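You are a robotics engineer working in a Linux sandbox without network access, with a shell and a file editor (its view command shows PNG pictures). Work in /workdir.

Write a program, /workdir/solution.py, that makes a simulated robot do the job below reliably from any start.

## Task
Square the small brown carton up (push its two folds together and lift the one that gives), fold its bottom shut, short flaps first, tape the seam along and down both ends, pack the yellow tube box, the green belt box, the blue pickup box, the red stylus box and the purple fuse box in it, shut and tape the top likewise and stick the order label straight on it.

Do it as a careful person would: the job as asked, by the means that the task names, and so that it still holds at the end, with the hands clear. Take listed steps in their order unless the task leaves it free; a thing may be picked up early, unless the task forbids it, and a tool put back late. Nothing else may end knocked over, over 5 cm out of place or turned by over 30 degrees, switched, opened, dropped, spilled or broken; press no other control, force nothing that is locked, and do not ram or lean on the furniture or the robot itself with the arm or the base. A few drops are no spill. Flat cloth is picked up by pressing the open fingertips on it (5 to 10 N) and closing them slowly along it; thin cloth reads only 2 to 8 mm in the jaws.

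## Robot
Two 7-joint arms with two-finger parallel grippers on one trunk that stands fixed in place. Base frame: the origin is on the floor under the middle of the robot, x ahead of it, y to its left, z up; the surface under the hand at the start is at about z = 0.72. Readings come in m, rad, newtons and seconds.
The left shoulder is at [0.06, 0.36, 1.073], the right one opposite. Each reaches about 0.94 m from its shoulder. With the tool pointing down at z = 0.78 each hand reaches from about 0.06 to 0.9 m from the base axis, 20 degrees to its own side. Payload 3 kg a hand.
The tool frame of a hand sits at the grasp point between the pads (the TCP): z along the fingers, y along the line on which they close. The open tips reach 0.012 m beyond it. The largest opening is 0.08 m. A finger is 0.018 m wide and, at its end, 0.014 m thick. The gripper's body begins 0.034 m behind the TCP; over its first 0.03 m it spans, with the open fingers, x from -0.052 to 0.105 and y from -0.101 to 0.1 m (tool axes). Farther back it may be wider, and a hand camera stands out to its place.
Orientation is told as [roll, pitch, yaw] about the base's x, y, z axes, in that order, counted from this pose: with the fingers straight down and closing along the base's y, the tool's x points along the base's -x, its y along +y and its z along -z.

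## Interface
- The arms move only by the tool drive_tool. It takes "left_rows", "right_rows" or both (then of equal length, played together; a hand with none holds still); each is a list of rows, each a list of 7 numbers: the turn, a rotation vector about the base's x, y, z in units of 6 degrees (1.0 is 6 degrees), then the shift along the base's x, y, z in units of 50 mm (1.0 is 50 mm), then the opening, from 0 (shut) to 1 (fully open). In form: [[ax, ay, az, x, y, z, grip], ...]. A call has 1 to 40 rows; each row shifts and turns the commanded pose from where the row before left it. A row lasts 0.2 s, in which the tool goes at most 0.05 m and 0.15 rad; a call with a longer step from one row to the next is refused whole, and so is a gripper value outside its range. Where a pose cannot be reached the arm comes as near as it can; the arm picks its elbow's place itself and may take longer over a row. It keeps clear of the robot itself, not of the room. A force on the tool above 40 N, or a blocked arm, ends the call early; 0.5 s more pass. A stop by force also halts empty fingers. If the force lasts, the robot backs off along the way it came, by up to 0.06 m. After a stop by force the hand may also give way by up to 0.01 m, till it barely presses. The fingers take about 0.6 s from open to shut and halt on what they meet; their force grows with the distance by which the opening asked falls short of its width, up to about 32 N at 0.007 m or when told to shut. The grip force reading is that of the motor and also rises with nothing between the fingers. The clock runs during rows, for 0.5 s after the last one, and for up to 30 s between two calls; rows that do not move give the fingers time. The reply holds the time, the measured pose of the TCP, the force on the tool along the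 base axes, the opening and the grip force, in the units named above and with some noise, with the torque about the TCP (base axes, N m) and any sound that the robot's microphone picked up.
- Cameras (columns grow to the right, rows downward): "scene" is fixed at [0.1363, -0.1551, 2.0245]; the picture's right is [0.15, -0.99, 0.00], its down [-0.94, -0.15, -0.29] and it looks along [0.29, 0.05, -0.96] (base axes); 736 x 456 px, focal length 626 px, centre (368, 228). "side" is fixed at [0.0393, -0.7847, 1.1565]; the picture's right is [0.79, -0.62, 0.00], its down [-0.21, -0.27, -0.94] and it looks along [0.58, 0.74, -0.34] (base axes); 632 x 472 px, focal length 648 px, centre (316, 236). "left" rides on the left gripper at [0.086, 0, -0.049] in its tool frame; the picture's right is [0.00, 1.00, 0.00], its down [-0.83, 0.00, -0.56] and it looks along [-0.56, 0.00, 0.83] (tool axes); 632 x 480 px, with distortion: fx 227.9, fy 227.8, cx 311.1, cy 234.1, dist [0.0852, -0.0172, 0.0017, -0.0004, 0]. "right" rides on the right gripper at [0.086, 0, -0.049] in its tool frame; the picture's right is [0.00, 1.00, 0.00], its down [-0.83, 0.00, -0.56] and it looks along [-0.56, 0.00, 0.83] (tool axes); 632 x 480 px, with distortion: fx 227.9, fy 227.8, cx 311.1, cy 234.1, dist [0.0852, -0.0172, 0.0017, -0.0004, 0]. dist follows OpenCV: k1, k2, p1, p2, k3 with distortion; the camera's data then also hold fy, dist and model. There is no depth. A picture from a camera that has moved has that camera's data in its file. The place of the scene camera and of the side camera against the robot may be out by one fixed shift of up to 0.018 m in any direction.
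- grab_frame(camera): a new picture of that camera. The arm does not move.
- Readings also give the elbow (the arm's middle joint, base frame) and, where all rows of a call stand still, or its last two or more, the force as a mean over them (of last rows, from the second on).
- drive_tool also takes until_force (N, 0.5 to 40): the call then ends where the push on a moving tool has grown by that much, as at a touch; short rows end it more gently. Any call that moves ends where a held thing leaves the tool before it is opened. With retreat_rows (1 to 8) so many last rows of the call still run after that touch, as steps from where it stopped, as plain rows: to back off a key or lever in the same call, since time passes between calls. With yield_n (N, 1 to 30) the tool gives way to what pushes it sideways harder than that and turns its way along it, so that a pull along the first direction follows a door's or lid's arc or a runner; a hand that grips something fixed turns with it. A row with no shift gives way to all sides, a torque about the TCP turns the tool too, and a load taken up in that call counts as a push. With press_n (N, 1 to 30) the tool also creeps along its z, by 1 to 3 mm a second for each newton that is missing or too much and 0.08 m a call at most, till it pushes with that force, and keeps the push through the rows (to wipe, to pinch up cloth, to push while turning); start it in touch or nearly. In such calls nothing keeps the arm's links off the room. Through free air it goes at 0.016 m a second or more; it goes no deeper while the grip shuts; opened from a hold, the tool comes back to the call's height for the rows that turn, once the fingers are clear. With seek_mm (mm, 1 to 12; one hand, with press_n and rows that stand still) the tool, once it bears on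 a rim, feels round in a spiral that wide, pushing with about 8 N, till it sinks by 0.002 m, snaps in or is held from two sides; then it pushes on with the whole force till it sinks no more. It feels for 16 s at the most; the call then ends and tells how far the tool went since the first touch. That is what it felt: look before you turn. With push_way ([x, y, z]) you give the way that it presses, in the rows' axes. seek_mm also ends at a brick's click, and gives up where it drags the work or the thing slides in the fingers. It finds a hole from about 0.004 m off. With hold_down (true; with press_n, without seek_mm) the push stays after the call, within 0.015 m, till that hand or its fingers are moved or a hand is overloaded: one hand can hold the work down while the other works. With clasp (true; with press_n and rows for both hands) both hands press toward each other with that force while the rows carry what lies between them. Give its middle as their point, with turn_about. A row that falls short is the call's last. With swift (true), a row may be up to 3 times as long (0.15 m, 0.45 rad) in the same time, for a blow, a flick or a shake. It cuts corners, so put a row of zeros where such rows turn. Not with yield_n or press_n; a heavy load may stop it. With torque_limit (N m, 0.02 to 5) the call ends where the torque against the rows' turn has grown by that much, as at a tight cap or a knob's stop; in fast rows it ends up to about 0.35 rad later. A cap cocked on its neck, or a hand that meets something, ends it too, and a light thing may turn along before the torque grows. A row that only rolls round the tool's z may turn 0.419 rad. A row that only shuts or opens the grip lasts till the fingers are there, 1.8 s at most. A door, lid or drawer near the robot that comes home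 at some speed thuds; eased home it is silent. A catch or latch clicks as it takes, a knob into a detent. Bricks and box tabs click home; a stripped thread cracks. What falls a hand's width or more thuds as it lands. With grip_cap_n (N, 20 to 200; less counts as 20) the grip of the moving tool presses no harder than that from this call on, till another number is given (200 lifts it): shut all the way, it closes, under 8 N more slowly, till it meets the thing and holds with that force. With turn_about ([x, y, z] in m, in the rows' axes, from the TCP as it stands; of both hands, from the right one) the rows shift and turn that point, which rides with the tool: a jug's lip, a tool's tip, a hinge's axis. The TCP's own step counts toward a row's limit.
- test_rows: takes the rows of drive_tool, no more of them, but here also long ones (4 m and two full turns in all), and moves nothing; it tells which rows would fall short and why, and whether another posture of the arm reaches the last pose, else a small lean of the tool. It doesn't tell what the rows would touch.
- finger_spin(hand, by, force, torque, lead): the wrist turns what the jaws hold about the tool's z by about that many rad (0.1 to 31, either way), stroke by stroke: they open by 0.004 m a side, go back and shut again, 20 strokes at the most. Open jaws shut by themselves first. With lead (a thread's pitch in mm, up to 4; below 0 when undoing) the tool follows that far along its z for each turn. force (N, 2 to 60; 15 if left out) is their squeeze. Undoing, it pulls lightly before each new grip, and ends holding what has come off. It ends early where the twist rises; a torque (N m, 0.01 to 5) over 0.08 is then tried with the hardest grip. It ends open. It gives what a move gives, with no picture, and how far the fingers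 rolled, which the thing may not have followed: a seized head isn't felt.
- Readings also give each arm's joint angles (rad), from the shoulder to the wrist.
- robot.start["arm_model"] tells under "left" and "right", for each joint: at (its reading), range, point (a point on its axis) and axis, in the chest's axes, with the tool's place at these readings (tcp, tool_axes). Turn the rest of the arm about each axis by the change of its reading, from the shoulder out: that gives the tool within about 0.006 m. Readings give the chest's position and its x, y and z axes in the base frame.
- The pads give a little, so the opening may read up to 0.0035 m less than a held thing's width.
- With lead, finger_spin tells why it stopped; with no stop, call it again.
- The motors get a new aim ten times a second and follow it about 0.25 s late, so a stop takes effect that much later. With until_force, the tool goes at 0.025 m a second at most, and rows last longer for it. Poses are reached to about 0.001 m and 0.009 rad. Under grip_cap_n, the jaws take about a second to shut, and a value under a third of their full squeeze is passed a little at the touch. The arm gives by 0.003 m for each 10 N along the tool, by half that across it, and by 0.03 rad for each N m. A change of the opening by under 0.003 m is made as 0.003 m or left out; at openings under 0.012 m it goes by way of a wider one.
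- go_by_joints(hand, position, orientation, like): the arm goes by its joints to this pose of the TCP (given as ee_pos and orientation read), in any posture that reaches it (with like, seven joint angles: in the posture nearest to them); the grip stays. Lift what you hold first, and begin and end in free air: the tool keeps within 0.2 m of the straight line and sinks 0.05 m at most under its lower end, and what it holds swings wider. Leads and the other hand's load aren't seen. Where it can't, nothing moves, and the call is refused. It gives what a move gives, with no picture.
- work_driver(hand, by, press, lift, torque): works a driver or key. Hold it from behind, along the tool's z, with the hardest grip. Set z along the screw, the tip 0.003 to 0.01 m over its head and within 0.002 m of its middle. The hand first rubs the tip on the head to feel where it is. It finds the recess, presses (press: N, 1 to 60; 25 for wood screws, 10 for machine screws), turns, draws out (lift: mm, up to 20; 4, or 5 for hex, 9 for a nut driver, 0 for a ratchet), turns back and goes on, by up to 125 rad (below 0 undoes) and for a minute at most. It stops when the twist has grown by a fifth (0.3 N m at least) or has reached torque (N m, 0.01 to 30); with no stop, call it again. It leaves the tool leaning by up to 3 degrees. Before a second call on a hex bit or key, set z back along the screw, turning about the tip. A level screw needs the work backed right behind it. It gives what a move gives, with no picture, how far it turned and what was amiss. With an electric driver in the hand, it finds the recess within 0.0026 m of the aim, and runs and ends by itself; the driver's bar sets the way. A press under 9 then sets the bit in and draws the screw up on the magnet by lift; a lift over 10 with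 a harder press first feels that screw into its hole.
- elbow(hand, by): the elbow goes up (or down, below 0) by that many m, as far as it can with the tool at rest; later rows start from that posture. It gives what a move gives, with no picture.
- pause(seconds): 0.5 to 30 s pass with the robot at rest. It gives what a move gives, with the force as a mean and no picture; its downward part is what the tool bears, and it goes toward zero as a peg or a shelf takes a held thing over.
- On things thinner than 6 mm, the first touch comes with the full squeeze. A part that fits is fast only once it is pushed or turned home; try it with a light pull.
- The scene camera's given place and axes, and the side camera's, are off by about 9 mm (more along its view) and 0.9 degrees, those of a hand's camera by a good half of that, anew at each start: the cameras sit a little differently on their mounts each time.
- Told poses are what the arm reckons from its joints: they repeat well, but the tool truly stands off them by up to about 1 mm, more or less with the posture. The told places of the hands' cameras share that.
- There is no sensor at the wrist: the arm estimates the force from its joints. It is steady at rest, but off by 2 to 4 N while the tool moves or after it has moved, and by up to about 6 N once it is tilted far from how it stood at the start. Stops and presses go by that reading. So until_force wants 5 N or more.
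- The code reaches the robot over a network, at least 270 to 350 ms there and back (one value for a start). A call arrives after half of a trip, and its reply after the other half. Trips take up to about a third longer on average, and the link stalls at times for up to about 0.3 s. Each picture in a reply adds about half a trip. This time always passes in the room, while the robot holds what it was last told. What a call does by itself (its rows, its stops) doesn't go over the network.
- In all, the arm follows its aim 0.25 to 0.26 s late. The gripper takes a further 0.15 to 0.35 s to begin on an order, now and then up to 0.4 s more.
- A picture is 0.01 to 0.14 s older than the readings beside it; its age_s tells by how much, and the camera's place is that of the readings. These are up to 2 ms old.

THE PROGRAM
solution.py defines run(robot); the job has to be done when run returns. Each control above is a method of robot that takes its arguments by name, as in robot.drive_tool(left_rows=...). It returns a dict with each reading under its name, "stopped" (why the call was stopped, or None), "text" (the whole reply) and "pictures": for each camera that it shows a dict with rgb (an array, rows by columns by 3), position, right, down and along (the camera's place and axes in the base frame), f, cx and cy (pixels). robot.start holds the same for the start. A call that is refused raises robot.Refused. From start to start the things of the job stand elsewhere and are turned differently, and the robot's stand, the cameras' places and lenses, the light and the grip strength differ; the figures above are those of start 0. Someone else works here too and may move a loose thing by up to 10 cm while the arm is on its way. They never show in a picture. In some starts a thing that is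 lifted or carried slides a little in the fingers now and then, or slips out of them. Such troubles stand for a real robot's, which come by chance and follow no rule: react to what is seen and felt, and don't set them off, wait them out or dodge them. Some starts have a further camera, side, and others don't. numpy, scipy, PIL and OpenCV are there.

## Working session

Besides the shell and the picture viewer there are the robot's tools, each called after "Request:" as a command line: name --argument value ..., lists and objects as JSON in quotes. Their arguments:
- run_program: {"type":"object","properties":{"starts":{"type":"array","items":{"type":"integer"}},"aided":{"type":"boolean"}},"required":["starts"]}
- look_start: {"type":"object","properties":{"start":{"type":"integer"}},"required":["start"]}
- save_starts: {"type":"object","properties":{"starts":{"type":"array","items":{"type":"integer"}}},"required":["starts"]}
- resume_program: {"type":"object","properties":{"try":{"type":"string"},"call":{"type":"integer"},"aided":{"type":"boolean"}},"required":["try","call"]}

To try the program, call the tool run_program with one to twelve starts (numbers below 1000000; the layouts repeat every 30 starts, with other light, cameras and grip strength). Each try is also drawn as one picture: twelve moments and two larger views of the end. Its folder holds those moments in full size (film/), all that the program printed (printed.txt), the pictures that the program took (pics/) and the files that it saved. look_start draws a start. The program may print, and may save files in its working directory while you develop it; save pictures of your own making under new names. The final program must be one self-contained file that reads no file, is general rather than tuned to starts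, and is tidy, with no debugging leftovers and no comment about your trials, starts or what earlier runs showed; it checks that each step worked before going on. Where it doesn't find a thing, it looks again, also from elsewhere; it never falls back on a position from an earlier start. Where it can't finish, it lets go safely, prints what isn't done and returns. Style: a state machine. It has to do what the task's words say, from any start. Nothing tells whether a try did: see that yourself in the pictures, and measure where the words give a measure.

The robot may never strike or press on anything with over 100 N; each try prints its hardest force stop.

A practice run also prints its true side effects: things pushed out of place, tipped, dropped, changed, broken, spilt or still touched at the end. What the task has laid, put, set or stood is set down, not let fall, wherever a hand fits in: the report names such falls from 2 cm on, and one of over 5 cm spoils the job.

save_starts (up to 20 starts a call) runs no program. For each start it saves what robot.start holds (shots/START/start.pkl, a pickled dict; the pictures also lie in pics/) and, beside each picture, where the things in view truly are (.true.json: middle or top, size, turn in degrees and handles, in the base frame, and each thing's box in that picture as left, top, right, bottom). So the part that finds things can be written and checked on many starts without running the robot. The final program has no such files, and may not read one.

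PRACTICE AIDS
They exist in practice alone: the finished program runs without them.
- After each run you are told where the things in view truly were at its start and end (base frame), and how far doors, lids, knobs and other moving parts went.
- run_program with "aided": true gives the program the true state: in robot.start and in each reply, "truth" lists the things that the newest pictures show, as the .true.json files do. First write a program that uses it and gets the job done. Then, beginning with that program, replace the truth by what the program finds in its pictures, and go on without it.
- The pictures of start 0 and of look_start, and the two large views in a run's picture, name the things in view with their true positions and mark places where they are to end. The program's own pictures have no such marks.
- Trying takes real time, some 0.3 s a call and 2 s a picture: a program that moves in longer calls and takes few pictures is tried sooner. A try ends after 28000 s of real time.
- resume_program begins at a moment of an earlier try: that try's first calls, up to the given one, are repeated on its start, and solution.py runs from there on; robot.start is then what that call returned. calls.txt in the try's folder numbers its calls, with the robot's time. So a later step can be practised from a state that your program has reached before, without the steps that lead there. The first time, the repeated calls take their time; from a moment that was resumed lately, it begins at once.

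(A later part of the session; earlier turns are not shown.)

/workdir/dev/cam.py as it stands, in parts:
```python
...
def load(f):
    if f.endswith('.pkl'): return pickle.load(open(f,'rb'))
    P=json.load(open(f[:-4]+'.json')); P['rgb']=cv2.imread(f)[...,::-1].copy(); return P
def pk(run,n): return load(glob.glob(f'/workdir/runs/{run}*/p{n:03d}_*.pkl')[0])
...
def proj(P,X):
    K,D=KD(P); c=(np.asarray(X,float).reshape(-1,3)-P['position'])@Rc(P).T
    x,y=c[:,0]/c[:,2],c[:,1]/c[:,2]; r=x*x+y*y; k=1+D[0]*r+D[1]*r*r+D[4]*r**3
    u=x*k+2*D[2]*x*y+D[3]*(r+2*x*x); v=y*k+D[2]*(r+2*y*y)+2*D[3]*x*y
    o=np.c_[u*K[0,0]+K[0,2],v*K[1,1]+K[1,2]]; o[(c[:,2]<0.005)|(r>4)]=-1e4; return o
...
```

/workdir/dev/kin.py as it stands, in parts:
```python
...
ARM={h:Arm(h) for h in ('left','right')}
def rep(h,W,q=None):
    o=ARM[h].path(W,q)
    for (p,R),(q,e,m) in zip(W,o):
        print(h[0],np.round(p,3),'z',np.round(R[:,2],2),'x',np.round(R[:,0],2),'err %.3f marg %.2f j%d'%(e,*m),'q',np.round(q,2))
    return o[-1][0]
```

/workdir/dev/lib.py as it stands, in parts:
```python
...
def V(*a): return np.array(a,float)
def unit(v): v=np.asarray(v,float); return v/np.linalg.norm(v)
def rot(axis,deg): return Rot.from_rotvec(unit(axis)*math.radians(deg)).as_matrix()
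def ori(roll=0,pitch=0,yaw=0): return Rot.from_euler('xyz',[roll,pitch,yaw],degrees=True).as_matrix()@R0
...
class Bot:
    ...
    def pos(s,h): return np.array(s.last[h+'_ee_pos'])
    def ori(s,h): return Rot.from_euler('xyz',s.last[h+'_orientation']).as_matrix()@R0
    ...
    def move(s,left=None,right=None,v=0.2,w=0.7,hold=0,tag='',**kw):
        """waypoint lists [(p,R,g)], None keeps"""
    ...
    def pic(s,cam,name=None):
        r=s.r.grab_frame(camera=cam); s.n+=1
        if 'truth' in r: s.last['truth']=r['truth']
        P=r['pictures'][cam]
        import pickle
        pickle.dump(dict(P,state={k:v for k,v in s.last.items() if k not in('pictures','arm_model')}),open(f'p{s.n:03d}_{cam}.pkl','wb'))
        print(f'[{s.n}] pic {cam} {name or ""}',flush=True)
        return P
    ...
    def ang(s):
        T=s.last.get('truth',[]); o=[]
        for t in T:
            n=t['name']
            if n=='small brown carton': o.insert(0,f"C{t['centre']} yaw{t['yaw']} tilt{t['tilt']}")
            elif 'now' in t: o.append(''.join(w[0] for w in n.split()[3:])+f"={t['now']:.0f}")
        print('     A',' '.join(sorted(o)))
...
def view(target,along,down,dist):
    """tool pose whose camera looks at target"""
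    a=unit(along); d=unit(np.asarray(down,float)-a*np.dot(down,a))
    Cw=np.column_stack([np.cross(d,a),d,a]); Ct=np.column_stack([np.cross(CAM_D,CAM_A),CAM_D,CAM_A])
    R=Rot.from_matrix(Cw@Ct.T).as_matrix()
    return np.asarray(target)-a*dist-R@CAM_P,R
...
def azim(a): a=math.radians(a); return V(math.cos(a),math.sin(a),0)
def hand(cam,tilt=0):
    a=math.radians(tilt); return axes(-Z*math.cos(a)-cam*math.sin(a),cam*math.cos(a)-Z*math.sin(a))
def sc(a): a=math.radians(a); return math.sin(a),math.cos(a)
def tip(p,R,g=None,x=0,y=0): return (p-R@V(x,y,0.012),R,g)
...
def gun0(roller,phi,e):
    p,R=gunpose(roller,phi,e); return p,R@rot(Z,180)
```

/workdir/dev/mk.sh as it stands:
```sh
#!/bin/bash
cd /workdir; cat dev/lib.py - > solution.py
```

View /workdir/v/a.png

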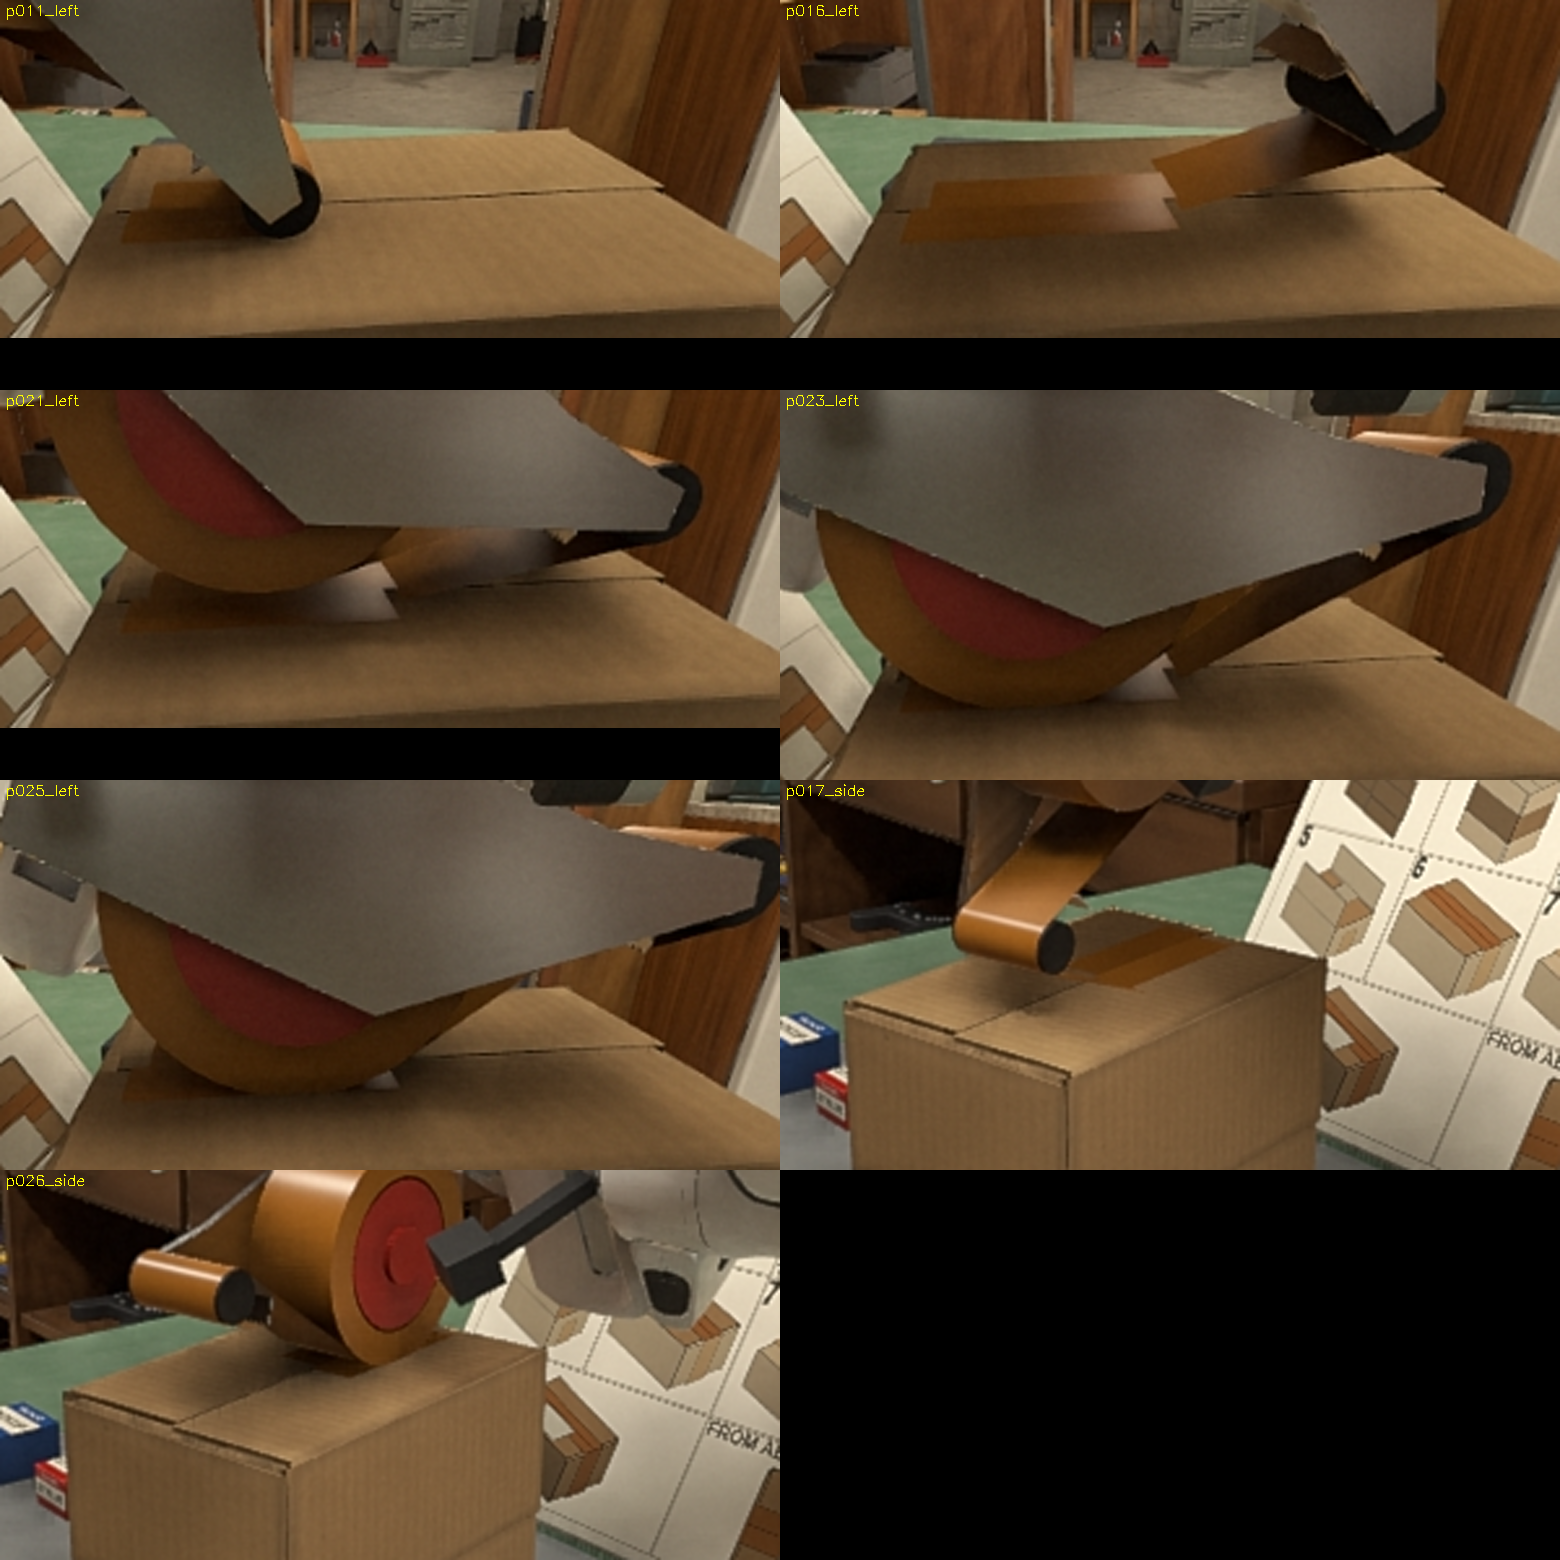

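```bash
cd /workdir; which gcc g++ cc clang; python3 -c "import numba" ; python3 -c "import numpy,scipy,cv2;print(numpy.__version__,scipy.__version__,cv2.__version__)"; cat > /tmp/t.py <<'E'
from kin import *
import json,glob
phi=104; c=V(0.5142,-0.177,0.887); L=azim(phi); t=np.cross(Z,L)
G=lambda s,z,e: gun0(c+t*s+Z*z,phi,e)
t0=time.time()
rep('right',[G(0,0.009,90),G(0.095,0.009,45),G(0.111,-0.008,30),G(0.105,-0.055,28),G(.108,-0.055,55)],V(0.117, 0.255, -0.213, 2.117, 1.367, 1.838, -2.396))
print(time.time()-t0)
for k in range(30):
    f=sorted(glob.glob(f'shots/{k}/pics/*.true.json'))
    T={}
    for g in f:
        for x in json.load(open(g))['things']: T[x['name']]=x
    c=T['small brown carton']['centre']; B=V(c[0]+0.025,c[1]-0.118)
    print(k,np.round(B,3),' '.join(f"{n.split()[0][:2]}({x['centre'][0]-B[0]:.2f},{x['centre'][1]-B[1]:.2f})" for n,x in sorted(T.items()) if n.endswith('box')))
E
./k /tmp/t.py
```

```text
2.3.5 1.16.1 4.12.0
r [ 0.551 -0.183  1.075] z [-0.24  0.97  0.  ] x [ 0.  0. -1.] err 0.000 marg 0.92 j4 q [ 0.11  0.26 -0.2   2.12  1.36  1.83 -2.41]
r [ 0.327 -0.239  1.047] z [-0.24  0.97  0.  ] x [ 0.69  0.17 -0.71] err 0.000 marg 0.24 j4 q [ 0.04 -0.24 -0.36  2.79  1.06  1.8  -3.39]
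r [ 0.276 -0.252  0.998] z [-0.24  0.97  0.  ] x [ 0.84  0.21 -0.5 ] err 0.035 marg 0.00 j7 q [ 0.34 -0.25 -0.76  2.91  0.91  1.69 -3.65]
r [ 0.278 -0.251  0.946] z [-0.24  0.97  0.  ] x [ 0.86  0.21 -0.47] err 0.118 marg 0.00 j7 q [ 0.4   0.06 -0.76  2.85  0.99  1.74 -3.65]
r [ 0.341 -0.236  0.998] z [-0.24  0.97  0.  ] x [ 0.56  0.14 -0.82] err 0.012 marg 0.00 j7 q [ 0.43 -0.05 -0.71  2.74  1.08  1.76 -3.35]
0.05703926086425781
0 [ 0.553 -0.202] bl(-0.04,0.35) gr(0.05,0.30) pu(-0.12,0.31) re(-0.04,0.27) ye(0.13,0.30)
1 [0.66 0.  ] bl(-0.12,0.40) gr(0.04,0.30) pu(-0.10,0.30) re(-0.04,0.27) ye(0.20,0.29)
2 [ 0.66 -0.05] bl(0.04,0.40) gr(0.04,0.30) pu(-0.12,0.29) re(0.11,0.11) ye(0.12,0.30)
3 [ 0.46 -0.05] bl(-0.09,0.38) gr(0.04,0.30) pu(-0.12,0.30) re(0.19,0.24) ye(0.12,0.30)
4 [ 0.627 -0.173] bl(-0.01,0.43) gr(0.03,0.33) pu(-0.11,0.31) re(-0.13,0.25) ye(0.11,0.33)
5 [ 0.66 -0.1 ] bl(-0.04,0.35) gr(0.04,0.30) pu(-0.12,0.30) re(-0.04,0.27) ye(0.13,0.13)
6 [ 0.66 -0.2 ] bl(0.16,0.40) gr(0.04,0.30) pu(-0.11,0.29) re(-0.04,0.27) ye(0.19,0.29)
7 [ 0.457 -0.051] bl(-0.09,0.40) gr(0.05,0.30) pu(-0.11,0.28) re(-0.04,0.27) ye(0.13,0.30)
8 [ 0.6   -0.053] bl(-0.10,0.34) gr(0.05,0.30) pu(-0.10,0.26) re(0.12,0.11) ye(0.20,0.28)
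9 [ 0.56 -0.2 ] bl(-0.06,0.40) gr(0.21,0.28) pu(-0.12,0.30) re(0.13,0.11) ye(0.12,0.30)
10 [ 0.602 -0.153] bl(0.06,0.41) gr(0.05,0.30) pu(-0.08,0.29) re(0.12,0.15) ye(0.13,0.30)
11 [ 0.51 -0.1 ] bl(-0.01,0.40) gr(0.05,0.30) pu(-0.13,0.27) re(-0.04,0.27) ye(0.21,0.31)
12 [ 0.603 -0.009] bl(-0.04,0.35) gr(0.05,0.30) pu(-0.12,0.31) re(0.12,0.10) ye(0.13,0.30)
13 [ 0.61 -0.1 ] bl(-0.18,0.27) gr(0.05,0.30) pu(-0.10,0.27) re(0.20,0.25) ye(0.12,0.30)
14 [ 0.51 -0.15] bl(-0.04,0.35) gr(0.05,0.30) pu(-0.12,0.30) re(-0.12,0.24) ye(0.21,0.29)
15 [0.557 0.002] bl(-0.13,0.38) gr(0.04,0.31) pu(-0.12,0.26) re(-0.04,0.27) ye(0.12,0.31)
16 [0.61 0.  ] bl(-0.15,0.40) gr(0.20,0.27) pu(-0.09,0.29) re(-0.04,0.27) ye(0.12,0.30)
17 [ 0.558 -0.059] bl(-0.04,0.35) gr(0.04,0.30) pu(-0.11,0.29) re(-0.04,0.27) ye(0.21,0.31)
18 [ 0.51 -0.2 ] bl(-0.11,0.37) gr(0.05,0.30) pu(-0.13,0.27) re(0.21,0.28) ye(0.12,0.30)
19 [ 0.51 -0.05] bl(-0.12,0.40) gr(0.21,0.30) pu(-0.13,0.27) re(0.13,0.04) ye(0.12,0.30)
20 [0.51 0.  ] bl(-0.04,0.35) gr(0.05,0.30) pu(-0.12,0.30) re(-0.04,0.27) ye(0.12,0.30)
21 [ 0.602 -0.058] bl(-0.10,0.38) gr(0.12,0.13) pu(-0.10,0.29) re(-0.04,0.27) ye(0.13,0.30)
22 [ 0.56 -0.05] bl(-0.09,0.37) gr(0.04,0.30) pu(-0.12,0.30) re(0.13,0.14) ye(0.12,0.30)
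23 [ 0.46 -0.1 ] bl(-0.14,0.39) gr(0.04,0.30) pu(-0.12,0.30) re(-0.04,0.27) ye(0.12,0.30)
24 [ 0.66 -0.1 ] bl(0.15,0.40) gr(0.04,0.30) pu(-0.10,0.28) re(0.12,0.11) ye(0.12,0.30)
25 [ 0.46 -0.1 ] bl(-0.04,0.35) gr(0.04,0.30) pu(-0.12,0.30) re(-0.04,0.27) ye(0.12,0.30)
26 [0.56 0.  ] bl(-0.09,0.37) gr(0.04,0.30) pu(-0.12,0.30) re(0.20,0.28) ye(0.12,0.30)
27 [ 0.51 -0.05] bl(-0.08,0.41) gr(0.05,0.30) pu(-0.12,0.25) re(-0.04,0.27) ye(0.21,0.28)
28 [ 0.66 -0.15] bl(-0.15,0.36) gr(0.20,0.28) pu(-0.13,0.27) re(0.14,0.11) ye(0.12,0.30)
29 [ 0.605 -0.061] bl(-0.16,0.38) gr(0.04,0.31) pu(-0.12,0.31) re(-0.04,0.27) ye(0.12,0.31)which: no gcc in (/usr/local/sbin:/usr/local/bin:/usr/sbin:/usr/bin:/sbin:/bin)
which: no g++ in (/usr/local/sbin:/usr/local/bin:/usr/sbin:/usr/bin:/sbin:/bin)
which: no cc in (/usr/local/sbin:/usr/local/bin:/usr/sbin:/usr/bin:/sbin:/bin)
which: no clang in (/usr/local/sbin:/usr/local/bin:/usr/sbin:/usr/bin:/sbin:/bin)
Traceback (most recent call last):
  File "<string>", line 1, in <module>
    import numba
ModuleNotFoundError: No module named 'numba'
```

```bash
cd /workdir; cat > dev/bk.py <<'E'
# batched kinematics and sphere model
from kin import *
def brod(a,t):
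    K=np.array([[0,-a[2],a[1]],[a[2],0,-a[0]],[-a[1],a[0],0]]); return np.eye(3)+np.sin(t)[:,None,None]*K+(1-np.cos(t))[:,None,None]*(K@K)
def bfk(h,q):
    s=ARM[h]; N=len(q); R=np.tile(np.eye(3),(N,1,1)); t=np.zeros((N,3)); P=[];A=[]
    for i in range(7):
        P.append(R@s.P[i]+t); A.append(R@s.A[i]); Ri=brod(s.A[i],q[:,i]-s.at[i])
        t=t+np.einsum('nij,nj->ni',R,s.P[i]-Ri@s.P[i]); R=R@Ri
    return R@s.tcp+t,R@s.R,np.stack(P,1),np.stack(A,1)
def brv(R): return Rot.from_matrix(R).as_rotvec()
def bik(h,p,R,q,it=8,free7=False,k=0.06):
    rng=ARM[h].rng.copy()
    if free7: rng[6]=[-30,30]
    mid=rng.mean(1); half=(rng[:,1]-rng[:,0])/2
    for n in range(it):
        pc,Rc,P,A=bfk(h,q); e=np.c_[p-pc,0.3*brv(R@Rc.transpose(0,2,1))]
        J=np.concatenate([np.cross(A,pc[:,None]-P),0.3*A],2).transpose(0,2,1)
        Ji=J.transpose(0,2,1)@np.linalg.inv(J@J.transpose(0,2,1)+4e-4*np.eye(6))
        u=(q-mid)/half; g=(-(u**7)*4-0.1*u)*k
        gn=g-np.einsum('nij,nj->ni',Ji@J,g); gn*=np.minimum(1,0.03/(np.linalg.norm(gn,axis=1)+1e-9))[:,None]
        dq=np.einsum('nij,nj->ni',Ji,e)+gn*(n<it-2)
        dq*=np.minimum(1,0.2/(np.abs(dq).max(1)+1e-9))[:,None]
        q=np.clip(q+dq,rng[:,0],rng[:,1])
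    pc,Rc,P,A=bfk(h,q)
    return q,np.linalg.norm(p-pc,axis=1)+0.3*np.linalg.norm(brv(R@Rc.transpose(0,2,1)),axis=1)
def bgo(h,p,R,q,n=4,it=6,free7=False):
    p0,R0_,_,_=bfk(h,q); a=brv(R@R0_.transpose(0,2,1)); worst=0
    for k in range(1,n+1):
        q,e=bik(h,p0+(p-p0)*k/n,Rot.from_rotvec(a*k/n).as_matrix()@R0_,q,it,free7); worst=np.maximum(worst,e)
    return q,e,worst
def bmarg(h,q,n=7):
    r=ARM[h].rng; m=np.minimum(q-r[:,0],r[:,1]-q); m[:,3]=np.minimum(r[3,1]-q[:,3],q[:,3]-0.55); return m[:,:n]
TS=[((0,0,-0.135),0.046),((0,0,-0.19),0.046),((0,0,-0.24),0.046)]+[((0,y,z),0.027) for y in(-0.078,-0.04,0,0.04,0.078) for z in(-0.06,-0.095)]+[((0.093,0,-0.06),0.018),((-0.04,0,-0.062),0.02)]
TP=np.array([a for a,_ in TS],float); TR=np.array([r for _,r in TS])
def spheres(h,q):
    p,R,P,A=bfk(h,q); W=P[:,5]; f=A[:,4]
    arm=[P[:,1],(P[:,1]+P[:,2])/2,P[:,2],P[:,3],W-f*0.37,W-f*0.28,W-f*0.19,W-f*0.1+A[:,5]*0.04,W-f*0.1-A[:,5]*0.04,W+A[:,5]*0.05,W-A[:,5]*0.05]
    r=[0.09,0.07,0.07,0.08,0.07,0.06,0.06,0.05,0.05,0.055,0.055]
    return np.concatenate([np.stack(arm,1),p[:,None]+np.einsum('nij,kj->nki',R,TP)],1),np.r_[r,TR]
def bsd(P,c,h,R=np.eye(3)):
    d=np.abs((P-c[:,None])@R)-h; return np.linalg.norm(np.maximum(d,0),axis=2)+np.minimum(d.max(2),0)
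ENV={'board':(V(0,0,0.72),V(0.21,0.6,0.01),np.eye(3)),'feeder':(V(0.089,-0.208,0.7675),V(0.071,0.06,0.0375),np.eye(3)),'boxesL':(V(0,0.33,0.75),V(0.2,0.1,0.02),np.eye(3)),
     'leaflet':(V(0.268,0,0.855),V(0.003,0.21,0.16),rot(Y,35))}
def envd(S,r,B):
    B3=np.c_[B,np.zeros(len(B))]
    return np.stack([(bsd(S,B3+c,h,R)-r).min(1) for c,h,R in ENV.values()],1)
def armd(S1,r1,S2,r2):
    return (np.linalg.norm(S1[:,:,None]-S2[:,None],axis=3)-r1[:,None]-r2[None]).reshape(len(S1),-1).min(1)
def baz(a): a=np.radians(a); return np.stack([np.cos(a),np.sin(a),0*a],1)
def baxes(z,x): return np.stack([x,np.cross(z,x),z],2)
E
cat > /tmp/s.py <<'E'
from bk import *
import itertools
Bs=[(0.46,-0.1),(0.46,0),(0.51,-0.2),(0.56,-0.2),(0.56,0),(0.66,-0.2),(0.66,-0.1),(0.66,0)]
cases=np.array([(bx,by,dx,dy,phi,top) for bx,by in Bs for dx in(-0.08,-0.05,-0.02,0.01,0.04) for dy in(-0.04,0,0.04,0.08,0.12) for phi in range(30,181,15) for top in(0.887,0.83)])
B=cases[:,:2]; c=np.c_[B+cases[:,2:4],cases[:,5]]; phi=cases[:,4]; L=baz(phi); t=baz(phi+90); N=len(c)
GP=[(0.104+0.04*math.cos(k),0.059+0.04*math.sin(k),w) for k in np.arange(0,6.2,0.8) for w in(-0.012,0.015)]+[(u,0.0345,0) for u in(0.2,0.24,0.28)]+[(u,0,0.015) for u in(0.04,0.08,0.12,0.16)]
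GP=np.array(GP)
def G(s,z,a):
    sn,cs=sc(a); u=t*cs+Z*sn; n=-t*sn+Z*cs; r=c+t*s+Z*z
    return r+0.179*u+0.0345*n-0.015*L,baxes(L,-u),r[:,None]+GP[None,:,:1]*u[:,None]+GP[None,:,1:2]*n[:,None]+GP[None,:,2:]*L[:,None]
A1,A3=float(sys.argv[1]),float(sys.argv[2])
q=np.tile(ARM['right'].at,(N,1))
# seed: tool tilted stepwise
for tl in(0,30,60):
    R=baxes(-Z*math.cos(math.radians(tl))+L*math.sin(math.radians(tl)),-(L*math.cos(math.radians(tl))+Z*math.sin(math.radians(tl))))
    q,e,_=bgo('right',np.c_[c[:,:2],np.full(N,1.06)],R,q,4,4,True)
p,R,_=G(0,0.012,85); q,e,_=bgo('right',p,R,q,4,8,True); q0=q
Q={}; M=np.full(N,9.); E=np.zeros(N); D=np.full((N,4),9.); J=np.zeros((N,7))+9
for seq in([(-0.06,0.012,100),(-0.115,0.0,A1),(-0.115,-0.05,A1)],[(0.09,0.012,60),(0.115,0,A3),(0.115,-0.05,A3),(0.125,-0.065,55)]):
    q=q0
    for w in seq:
        p,R,gp=G(*w); q,e,ww=bgo('right',p,R,q,3,6,True); Q[w]=q; E=np.maximum(E,e); J=np.minimum(J,bmarg('right',q))
        S,r=spheres('right',q); D=np.minimum(D,envd(S,r,B)); D=np.minimum(D,envd(gp,0.014,B))
M=J[:,:6].min(1)
# carton footprint against the board and its neighbours
ex=0.104*np.abs(t[:,0])+0.071*np.abs(L[:,0]); ey=0.104*np.abs(t[:,1])+0.071*np.abs(L[:,1])
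fit=np.minimum(np.minimum(cases[:,2]-ex+0.185,0.2-cases[:,3]-ey+0.02),0.16-cases[:,2]-ex)
score=np.minimum(np.minimum(M/0.25,D.min(1)/0.02),np.minimum(2-E/0.002,1+fit/0.005))
pickle.dump((cases,Q,score),open('/tmp/s.pkl','wb'))
sc2=np.minimum(score[0::2],score[1::2])
for b in Bs:
    i=np.where((B[0::2]==b).all(1))[0]; print(b); seen=set()
    for k in i[np.argsort(-sc2[i])]:
        if phi[2*k] in seen: continue
        seen.add(phi[2*k]); k2=2*k+int(score[2*k+1]<score[2*k]); q7=[v[k2,6] for v in Q.values()]
        print('   phi %3d d=(%.2f,%.2f) score %.2f marg %.2f j%d env %s err %.3f j7 %.1f..%.1f'%(phi[k2],*cases[k2,2:4],sc2[k],M[k2],J[k2,:6].argmin()+1,np.round(D[k2]*1000),E[k2],min(q7),max(q7)))
        if len(seen)>=4: break
E
time ./k /tmp/s.py 125 20
```

```text
(0.46, -0.1)
   phi 180 d=(-0.08,-0.04) score 1.27 marg 0.55 j4 env [43. 25. 26. 57.] err 0.000 j7 2.1..4.6
   phi 165 d=(-0.08,-0.04) score 0.59 marg 0.55 j4 env [43. 57. 28. 12.] err 0.000 j7 -4.4..-1.8
   phi 150 d=(-0.08,0.08) score -0.79 marg 0.12 j4 env [ 43.  25.   8. -16.] err 0.000 j7 -4.3..-1.5
   phi  90 d=(0.04,0.12) score -1.70 marg 0.07 j4 env [ 50.  85.  84. -34.] err 0.000 j7 -4.5..-1.7
(0.46, 0)
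   phi 150 d=(-0.08,-0.04) score -0.79 marg 0.28 j4 env [ 43.  90.  42. -16.] err 0.000 j7 -4.3..-1.5
   phi  90 d=(-0.02,0.08) score -0.84 marg 0.12 j4 env [ 48.  75. 123. -17.] err 0.000 j7 -4.6..-1.8
   phi 105 d=(-0.05,0.12) score -1.32 marg 0.10 j4 env [ 48.  99.  28. -26.] err 0.000 j7 -4.5..-1.7
   phi 120 d=(-0.05,0.12) score -1.84 marg -0.06 j4 env [ 48. 117.   8. -37.] err 0.001 j7 -4.4..-1.4
(0.51, -0.2)
   phi 180 d=(-0.08,-0.04) score 1.27 marg 0.62 j4 env [43. 25. 26. 57.] err 0.000 j7 2.0..4.4
   phi 165 d=(-0.08,-0.04) score 0.59 marg 0.51 j4 env [43. 57. 28. 12.] err 0.000 j7 -4.5..-1.8
   phi 150 d=(-0.08,0.08) score -0.79 marg 0.14 j4 env [ 43.  25.   8. -16.] err 0.000 j7 -4.3..-1.5
   phi 105 d=(-0.05,-0.04) score -1.32 marg 0.15 j4 env [ 48.  71. 179. -26.] err 0.000 j7 -4.6..-1.7
(0.56, -0.2)
   phi 180 d=(-0.08,-0.04) score 0.31 marg 0.08 j4 env [43. 25. 26. 57.] err 0.000 j7 1.9..4.6
   phi  60 d=(0.01,0.04) score -0.70 marg 0.04 j4 env [ 48.  19.  65. -14.] err 0.000 j7 -4.5..-1.8
   phi 150 d=(-0.08,-0.04) score -0.97 marg -0.12 j4 env [ 43.  90.  42. -12.] err 0.006 j7 -4.4..-1.5
   phi  75 d=(0.01,0.12) score -1.18 marg 0.08 j4 env [ 50.  58.  45. -24.] err 0.000 j7 -4.5..-1.7
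(0.56, 0)
   phi  90 d=(-0.08,0.12) score 0.27 marg 0.29 j4 env [48. 57. 83.  5.] err 0.000 j7 -4.6..-1.7
   phi  75 d=(-0.05,-0.04) score 0.01 marg 0.00 j4 env [105.  44. 215.  38.] err 0.000 j7 -4.3..-1.8
   phi 105 d=(-0.05,0.04) score -1.32 marg 0.05 j4 env [ 48.  40. 102. -26.] err 0.000 j7 -4.4..-1.4
   phi 120 d=(-0.08,-0.04) score -3.11 marg 0.19 j4 env [105.  97. 146.  20.] err 0.000 j7 -4.2..-1.4
(0.66, -0.2)
   phi  60 d=(-0.05,0.04) score 0.37 marg 0.09 j4 env [105.  63. 111.  62.] err 0.000 j7 -4.3..-1.7
   phi  90 d=(-0.08,-0.04) score 0.27 marg 0.16 j4 env [ 48.  24. 242.   5.] err 0.000 j7 -4.4..-1.5
   phi  75 d=(-0.05,0.12) score 0.27 marg 0.18 j4 env [48. 56. 47.  5.] err 0.000 j7 -4.5..-1.6
   phi  45 d=(0.04,-0.04) score -0.70 marg 0.07 j5 env [ 45.  -2.  83. -14.] err 0.000 j7 -4.6..-1.8
(0.66, -0.1)
   phi  90 d=(-0.08,0.12) score 0.27 marg 0.09 j4 env [48. 53. 83.  5.] err 0.000 j7 -4.4..-1.4
   phi  75 d=(-0.05,0.12) score 0.27 marg 0.33 j5 env [48. 56. 47.  5.] err 0.000 j7 -4.7..-1.6
   phi  60 d=(-0.02,0.00) score 0.17 marg 0.04 j5 env [105.  37. 136.  37.] err 0.000 j7 -4.4..-1.7
   phi 105 d=(-0.08,-0.04) score -15.64 marg -0.05 j4 env [ 48.  43. 179.  15.] err 0.035 j7 -4.3..-1.3
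(0.66, 0)
   phi  90 d=(-0.08,0.00) score 0.27 marg 0.18 j4 env [ 48.  46. 202.   5.] err 0.000 j7 -4.4..-1.5
   phi  75 d=(-0.05,0.08) score 0.27 marg 0.31 j5 env [48. 56. 85.  5.] err 0.000 j7 -4.9..-1.6
   phi  60 d=(0.01,-0.04) score -0.70 marg 0.13 j5 env [ 48.   2. 127. -14.] err 0.000 j7 -4.8..-1.8
   phi 105 d=(-0.08,-0.04) score -22.58 marg -0.24 j4 env [ 48.  35. 179.  23.] err 0.049 j7 -4.3..-1.2
real	0m6.405s
user	0m6.387s
sys	0m0.180s
```

```bash
cd /workdir; cat > /tmp/t.py <<'E'
from lib import *
from cam import *
phi=104; c=V(0.5142,-0.177,0.887); L=azim(phi); t=np.cross(Z,L)
def rect(P,z=0.0,res=0.0003):
    ss=np.arange(-0.125,0.125,res); ls=np.arange(-0.085,0.085,res)
    G=c+Z*z+ss[None,:,None]*t+ls[:,None,None]*L
    uv=proj(P,G.reshape(-1,3)).reshape(len(ls),len(ss),2).astype(np.float32)
    im=cv2.remap(P['rgb'][...,::-1].copy(),uv[...,0],uv[...,1],cv2.INTER_CUBIC)
    im=np.clip(im*1.5,0,255).astype(np.uint8)
    for s in np.arange(-0.12,0.121,0.02):
        k=int((s+0.125)/res); cv2.line(im,(k,0),(k,12),(255,255,0)); cv2.putText(im,'%d'%round(s*1000),(k-12,25),0,0.4,(255,255,0))
    for l in np.arange(-0.08,0.081,0.02):
        k=int((l+0.085)/res); cv2.line(im,(0,k),(12,k),(255,255,0)); cv2.putText(im,'%d'%round(l*1000),(14,k+4),0,0.4,(255,255,0))
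    return im
a=np.vstack([np.hstack([rect(pk('033',11)),rect(pk('033',16))]),np.hstack([rect(pk('031',8)),rect(pk('031',3))])])
cv2.imwrite('v/a.png',a)
E
./k /tmp/t.py
```

```text
(no output)
```

View /workdir/v/a.png

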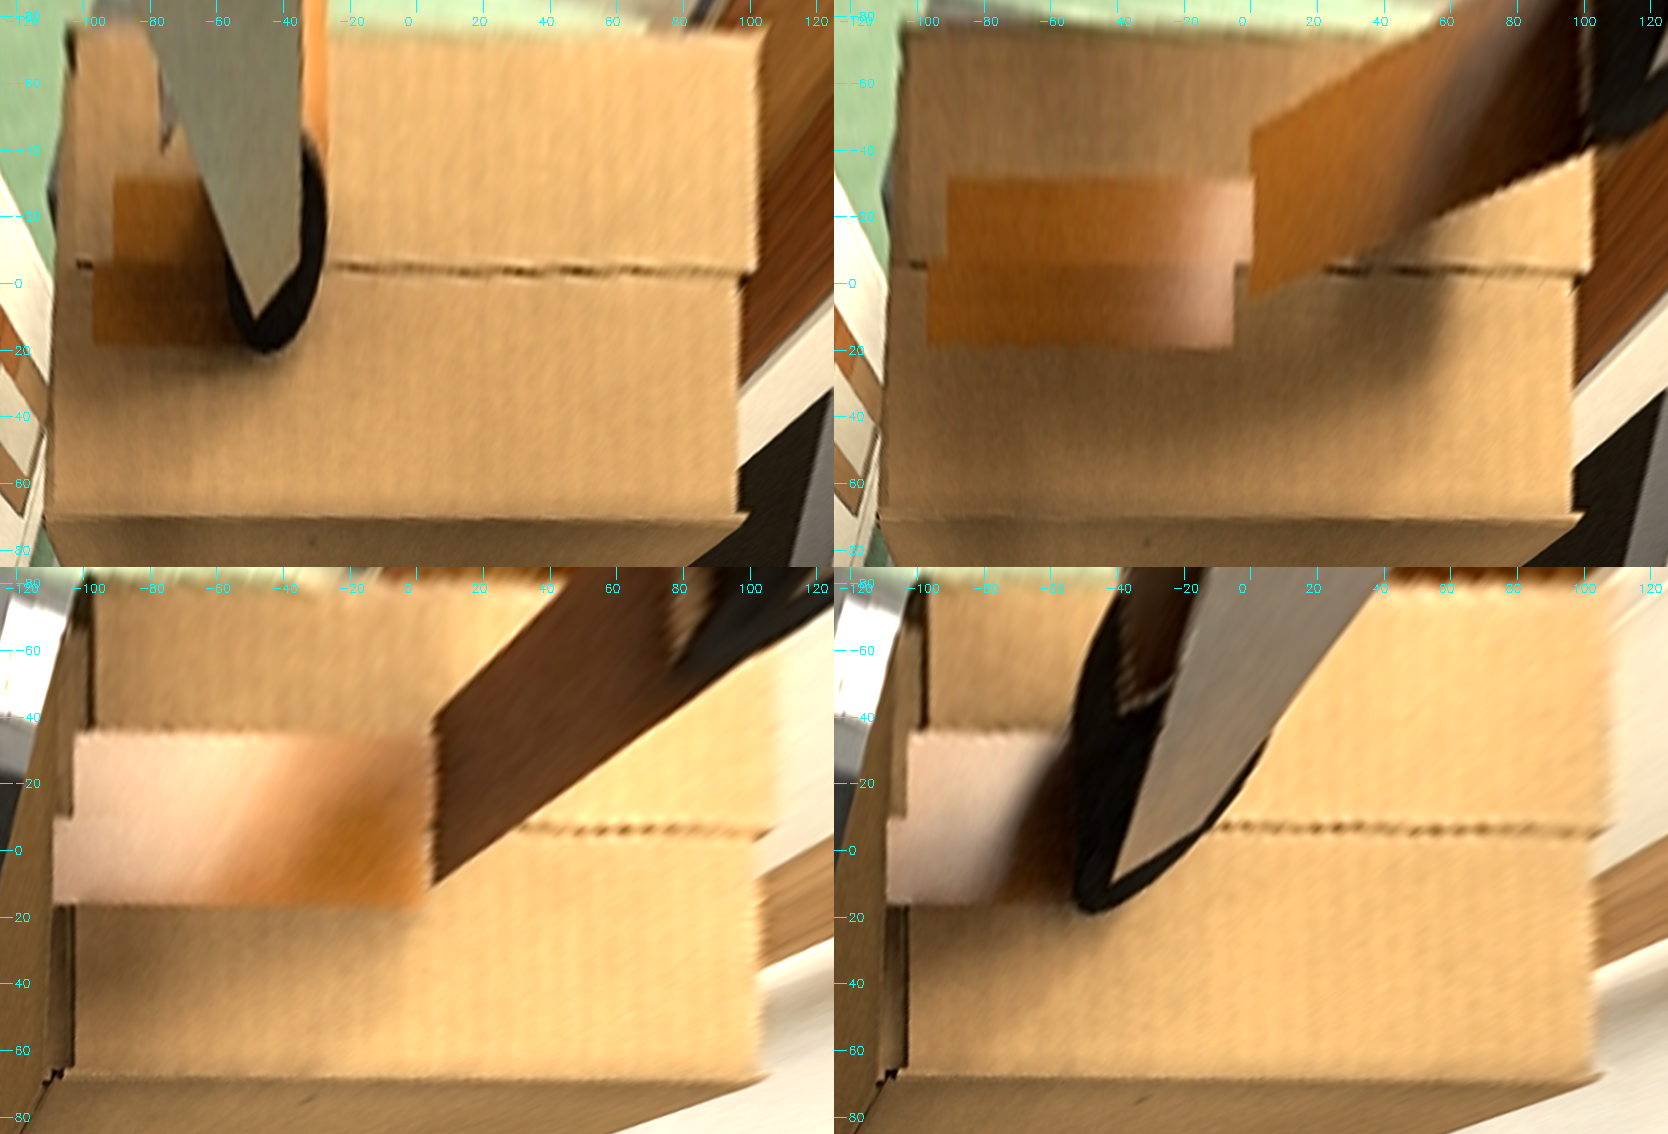

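```bash
cd /workdir; dev/mk.sh <<'E'
def run(robot):
    b=Bot(robot); b.g['left']=0; b.g['right']=0
    phi=104; c=V(0.5142,-0.177,0.887); L=azim(phi); t=np.cross(Z,L)
    G=lambda s,z,e: gun0(c+t*s+Z*z,phi,e)
    b.p['right'],b.R['right']=G(-0.128,-0.05,90); b.p['left']=b.p['left']+V(0.0005,-0.0013,-0.003)
    rt=b.R['right'].T@(c-t*0.128-Z*0.05-b.p['right'])
    def go(*W,v=0.05,hold=1):
        b.move(right=[G(*w) for w in W],v=v,hold=hold,tag=str(W[-1]))
        r=b.pos('right')+b.ori('right')@rt-c; d=r-t*W[-1][0]-Z*W[-1][1]
        print('      roller s=%.1f z=%.1f defl s=%.1f z=%.1f'%(r@t*1e3,r[2]*1e3,d@t*1e3,d[2]*1e3),'w',b.last['right_gripper_width'],b.last['right_wrist_force'],b.last['right_ft_torque'])
        return r@t,r[2]
    s,_=go((-0.125,-0.06,90),(-0.112,-0.06,90),v=0.03,hold=2)
    go((s+0.0048,-0.06,90),(s+0.0048,-0.036,90))
    go((s+0.0042,-0.036,105),(s+0.0042,-0.02,105))
    go((s+0.0038,-0.02,115),(s+0.0038,-0.002,115))
    go((s+0.0055,0.005,110),(-0.1035,0.0095,100),(-0.09,0.009,90),(-0.05,0.009,90)); b.ang()
    b.move(left=[(b.p['left']+Z*0.03,None,1),(b.p['left']+Z*0.05+L*0.12,)],tag='')
    p,R=view(c-t*0.09-Z*0.01,unit(-L+0.65*t-0.6*Z),Z,0.2)
    b.move(left=[(p,R,1)],tag=''); b.pic('left')
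    go((-0.02,0.009,90),(-0.02,0.014,90),(0.01,0.014,90),(0.01,0.009,90),(0.04,0.009,80))
    b.pic('left')
    R=hand(L,45); P=c+0.052*L-t*0.03
    b.move(left=[tip(P+L*0.06+Z*0.06,R,1,x=0.009),tip(P+Z*0.01,R,1,x=0.009),tip(P-Z*0.003,R,1,x=0.009)],v=[0.2,0.1,0.03],tag='left'); b.ang()
    go((0.095,0.0098,65),(0.1035,0.0098,60),(0.111,0.007,55))
    s,_=go((0.1145,0.0,40),(0.1145,-0.006,30),hold=2)
    s,_=go((0.1125,-0.006,30),hold=2)
    go((s-0.0024,-0.006,30),(s-0.0024,-0.06,30)); b.pic('side')
    for a in (42,50,58):
        go((s-0.001+max(0,a-48)*0.0005,-0.06-(a-40)*0.0004,a))
    go((s+0.012,-0.075,58)); go((s+0.04,-0.05,58),(s+0.04,0.06,80),v=0.15); b.pic('side'); b.ang()
E
```

```text
(no output)
```

Request:
resume_program --try "runs/030_start0" --call 50 --aided true

```text
start 0: the program ran to its end; ended at 180 s after 22 calls; force stops 0; side effects: sc carton back bottom is still touched; sc gun is still touched; picture: runs/034_start0/film.png
truly, at the start (base frame, m): small brown carton middle [0.528, -0.084, 0.732], turned -90.0 degrees; yellow tube box middle [0.679, 0.102, 0.747], turned -90.0 degrees; small brown carton inside top [0.491, -0.084, 0.801], turned -90.0 degrees; green belt box middle [0.599, 0.103, 0.741], turned -90.0 degrees; blue pickup box middle [0.514, 0.148, 0.747], turned -90.0 degrees; red stylus box middle [0.513, 0.068, 0.743], turned -90.0 degrees; purple fuse box middle [0.434, 0.104, 0.741], turned -90.0 degrees; order label middle [0.614, -0.41, 0.805], turned -90.0 degrees; small brown carton back wall middle [0.527, -0.219, 0.74], turned to 178.0 degrees (shut 90.0, open 0.0); small brown carton back top flap middle [0.604, -0.22, 0.74], turned to 0.0 degrees (shut 90.0, open 0.0); small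 brown carton right wall middle [0.527, -0.252, 0.734], turned to 2.0 degrees (shut 90.0, open 0.0); small brown carton right top flap middle [0.6, -0.252, 0.734], turned to -0.0 degrees (shut 90.0, open 0.0); packing job board middle [0.552, -0.202, 0.725], turned -90.0 degrees; small brown carton back bottom flap middle [0.449, -0.219, 0.74], turned to 0.0 degrees (shut 90.0, open 0.0); small brown carton right bottom flap middle [0.453, -0.251, 0.734], turned to -0.0 degrees (shut 90.0, open 0.0); label feeder middle [0.652, -0.41, 0.767], turned -90.0 degrees
truly, at the end (base frame, m): small brown carton middle [0.534, -0.243, 0.841], turned 16.0 degrees; yellow tube box middle [0.679, 0.102, 0.747], turned -90.0 degrees; small brown carton inside top [0.515, -0.176, 0.879], turned 16.0 degrees; blue pickup box middle [0.514, 0.148, 0.747], turned -90.0 degrees; red stylus box middle [0.513, 0.068, 0.743], turned -90.0 degrees; purple fuse box middle [0.434, 0.104, 0.741], turned -90.0 degrees; order label middle [0.614, -0.41, 0.805], turned -90.0 degrees; small brown carton back bottom flap middle [0.51, -0.141, 0.884], turned to 90.3 degrees (shut 90.0, open 0.0); small brown carton back wall middle [0.501, -0.108, 0.841], turned to 92.5 degrees (shut 90.0, open 0.0); red tape gun middle [0.389, -0.208, 1.095], turned 13.0 degrees; small brown carton right bottom flap middle [0.582, -0.155, 0.881], turned to 90.0 degrees (shut 90.0, open 0.0); small brown carton front bottom flap middle [0.525, -0.21, 0.884], turned to 90.3 degrees (shut 90.0, open 0.0); small brown carton right wall middle [0.615, -0.147, 0.841], turned to 87.5 degrees (shut 90.0, open 0.0); small brown carton left bottom flap middle [0.453, -0.196, 0.881], turned to 90.0 degrees (shut 90.0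, open 0.0); small brown carton back top flap middle [0.501, -0.109, 0.764], turned to 1.4 degrees (shut 90.0, open 0.0); small brown carton left wall middle [0.42, -0.204, 0.841], turned to 87.5 degrees (shut 90.0, open 0.0)
truly, parts that move: small brown carton back wall turns from 90 (shut) to 0 (open) degrees: 178 at the start, 92.5 to 178 on the way, 92.5 at the end; small brown carton back top flap turns from 90 (shut) to 0 (open) degrees: 0 at the start, 0 to 2 on the way, 1.4 at the end; small brown carton right wall turns from 90 (shut) to 0 (open) degrees: 2 at the start, 2 to 87.5 on the way, 87.5 at the end; small brown carton right top flap turns from 90 (shut) to 0 (open) degrees: -0 at the start, -0 to -0 on the way, -0 at the end; small brown carton back bottom flap turns from 90 (shut) to 0 (open) degrees: 0 at the start, 0 to 90.4 on the way, 90.3 at the end; small brown carton right bottom flap turns from 90 (shut) to 0 (open) degrees: -0 at the start, -0 to 90 on the way, 90 at the end; small brown carton left bottom flap turns from 90 (shut) to 0 (open) degrees: 89.7 at the start, 89.7 to 90 on the way, 90 at the end; small brown carton left wall turns from 90 (shut) to 0 (open) degrees: 87.5 at the start, 87.5 to 87.5 on the way, 87.5 at the end
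0.   0.7 -0.1] F=[-1.12, 5.44, -5.13] T=[-0.04, 0.66, 0.47] w=0.0218 gf=32.7
      roller s=116.2 z=-7.5 defl s=1.7 z=-1.5 w 0.0218 [-0.8, 5.5, -4.6] [-0.04, 0.66, 0.47]
[14] (0.1125, -0.006, 30) right rows=3 real=16.1 t=167.9 stop=None 
     r p=[0.2735, -0.2512, 1.0003] e=[-1.5  0.9 -0.1] er=[-0.2  0.9 -0.1] F=[-2.34, 4.4, -5.4] T=[-0.12, 0.77, 0.24] w=0.0218 gf=32.5
      roller s=115.7 z=-8.3 defl s=3.2 z=-2.3 w 0.0218 [-2.1, 4.4, -5.6] [-0.12, 0.77, 0.24]
[15] (np.float64(0.11328803373454374), -0.06, 30) right rows=8 real=26.8 t=170.4 stop=None 
     r p=[0.2734, -0.2516, 0.9474] e=[-0.8  0.7  1. ] er=[-0.   0.7 -0.1] F=[-2.4, 5.5, -5.8] T=[0.11, 0.51, 0.11] w=0.0218 gf=32.1
      roller s=115.4 z=-60.6 defl s=2.1 z=-0.6 w 0.0218 [-2.4, 5.5, -5.8] [0.11, 0.51, 0.11]
[16] pic side 
[17] (np.float64(0.11468803373454374), -0.0608, 42) right rows=5 real=20.7 t=172.7 stop=None 
     r p=[0.2989, -0.2446, 0.9729] e=[-1.   1.3  1.3] er=[-0.1 -0.  -0.1] F=[-2.4, 3.8, -5.7] T=[0.07, 0.47, 0.0] w=0.0218 gf=32.3
      roller s=115.3 z=-59.5 defl s=0.6 z=1.3 w 0.0218 [-2.4, 3.8, -5.7] [0.07, 0.47, 0.0]
[18] (np.float64(0.11568803373454374), -0.064, 50) right rows=4 real=16.8 t=174.3 stop=None ['heard: snap']
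     r p=[0.3187, -0.2401, 0.9835] e=[-0.9  0.9  1.2] er=[ 0.1  0.  -0.5] F=[-2.1, 3.9, -5.6] T=[0.13, 0.43, 0.11] w=0.0218 gf=32.3
      roller s=116.2 z=-62.8 defl s=0.6 z=1.2 w 0.0218 [-2.1, 3.9, -5.6] [0.13, 0.43, 0.11]
[19] (np.float64(0.11968803373454374), -0.0672, 58) right rows=4 real=16.1 t=176.0 stop=None 
     r p=[0.3355, -0.2349, 0.9924] e=[-2.5  1.5  2.5] er=[-0.1  0.6 -0.1] F=[-11.8, 1.3, 2.6] T=[-0.19, 0.71, 0.08] w=0.0218 gf=31.7
      roller s=123.6 z=-65.4 defl s=3.9 z=1.8 w 0.0218 [-11.8, 1.3, 2.6] [-0.19, 0.71, 0.08]
[20] (np.float64(0.12768803373454374), -0.075, 58) right rows=3 real=14.0 t=177.4 stop=None 
     r p=[0.3297, -0.2374, 0.9836] e=[-0.6  0.9  1.5] er=[ 0.1 -0.2 -0. ] F=[-2.3, 3.8, -2.7] T=[0.12, 0.14, 0.17] w=0.0218 gf=31.4
      roller s=127.5 z=-73.2 defl s=-0.2 z=1.8 w 0.0218 [-2.3, 3.8, -2.7] [0.12, 0.14, 0.17]
[21] (np.float64(0.15568803373454373), 0.06, 80) right rows=8 real=27.3 t=179.8 stop=None 
     r p=[0.3699, -0.2273, 1.1306] e=[0.3 1.2 1.3] er=[-0.1 -0.6 -0. ] F=[0.6, 4.3, -4.0] T=[0.06, 0.01, 0.17] w=0.0218 gf=31.7
      roller s=153.2 z=61.2 defl s=-2.5 z=1.2 w 0.0218 [0.6, 4.3, -4.0] [0.06, 0.01, 0.17]
[22] pic side 
     A C[0.534, -0.243, 0.841] yaw16.0 tilt90 bbf=90 btf=1 bw=92 fbf=90 lbf=90 rbf=90 rw=88
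```

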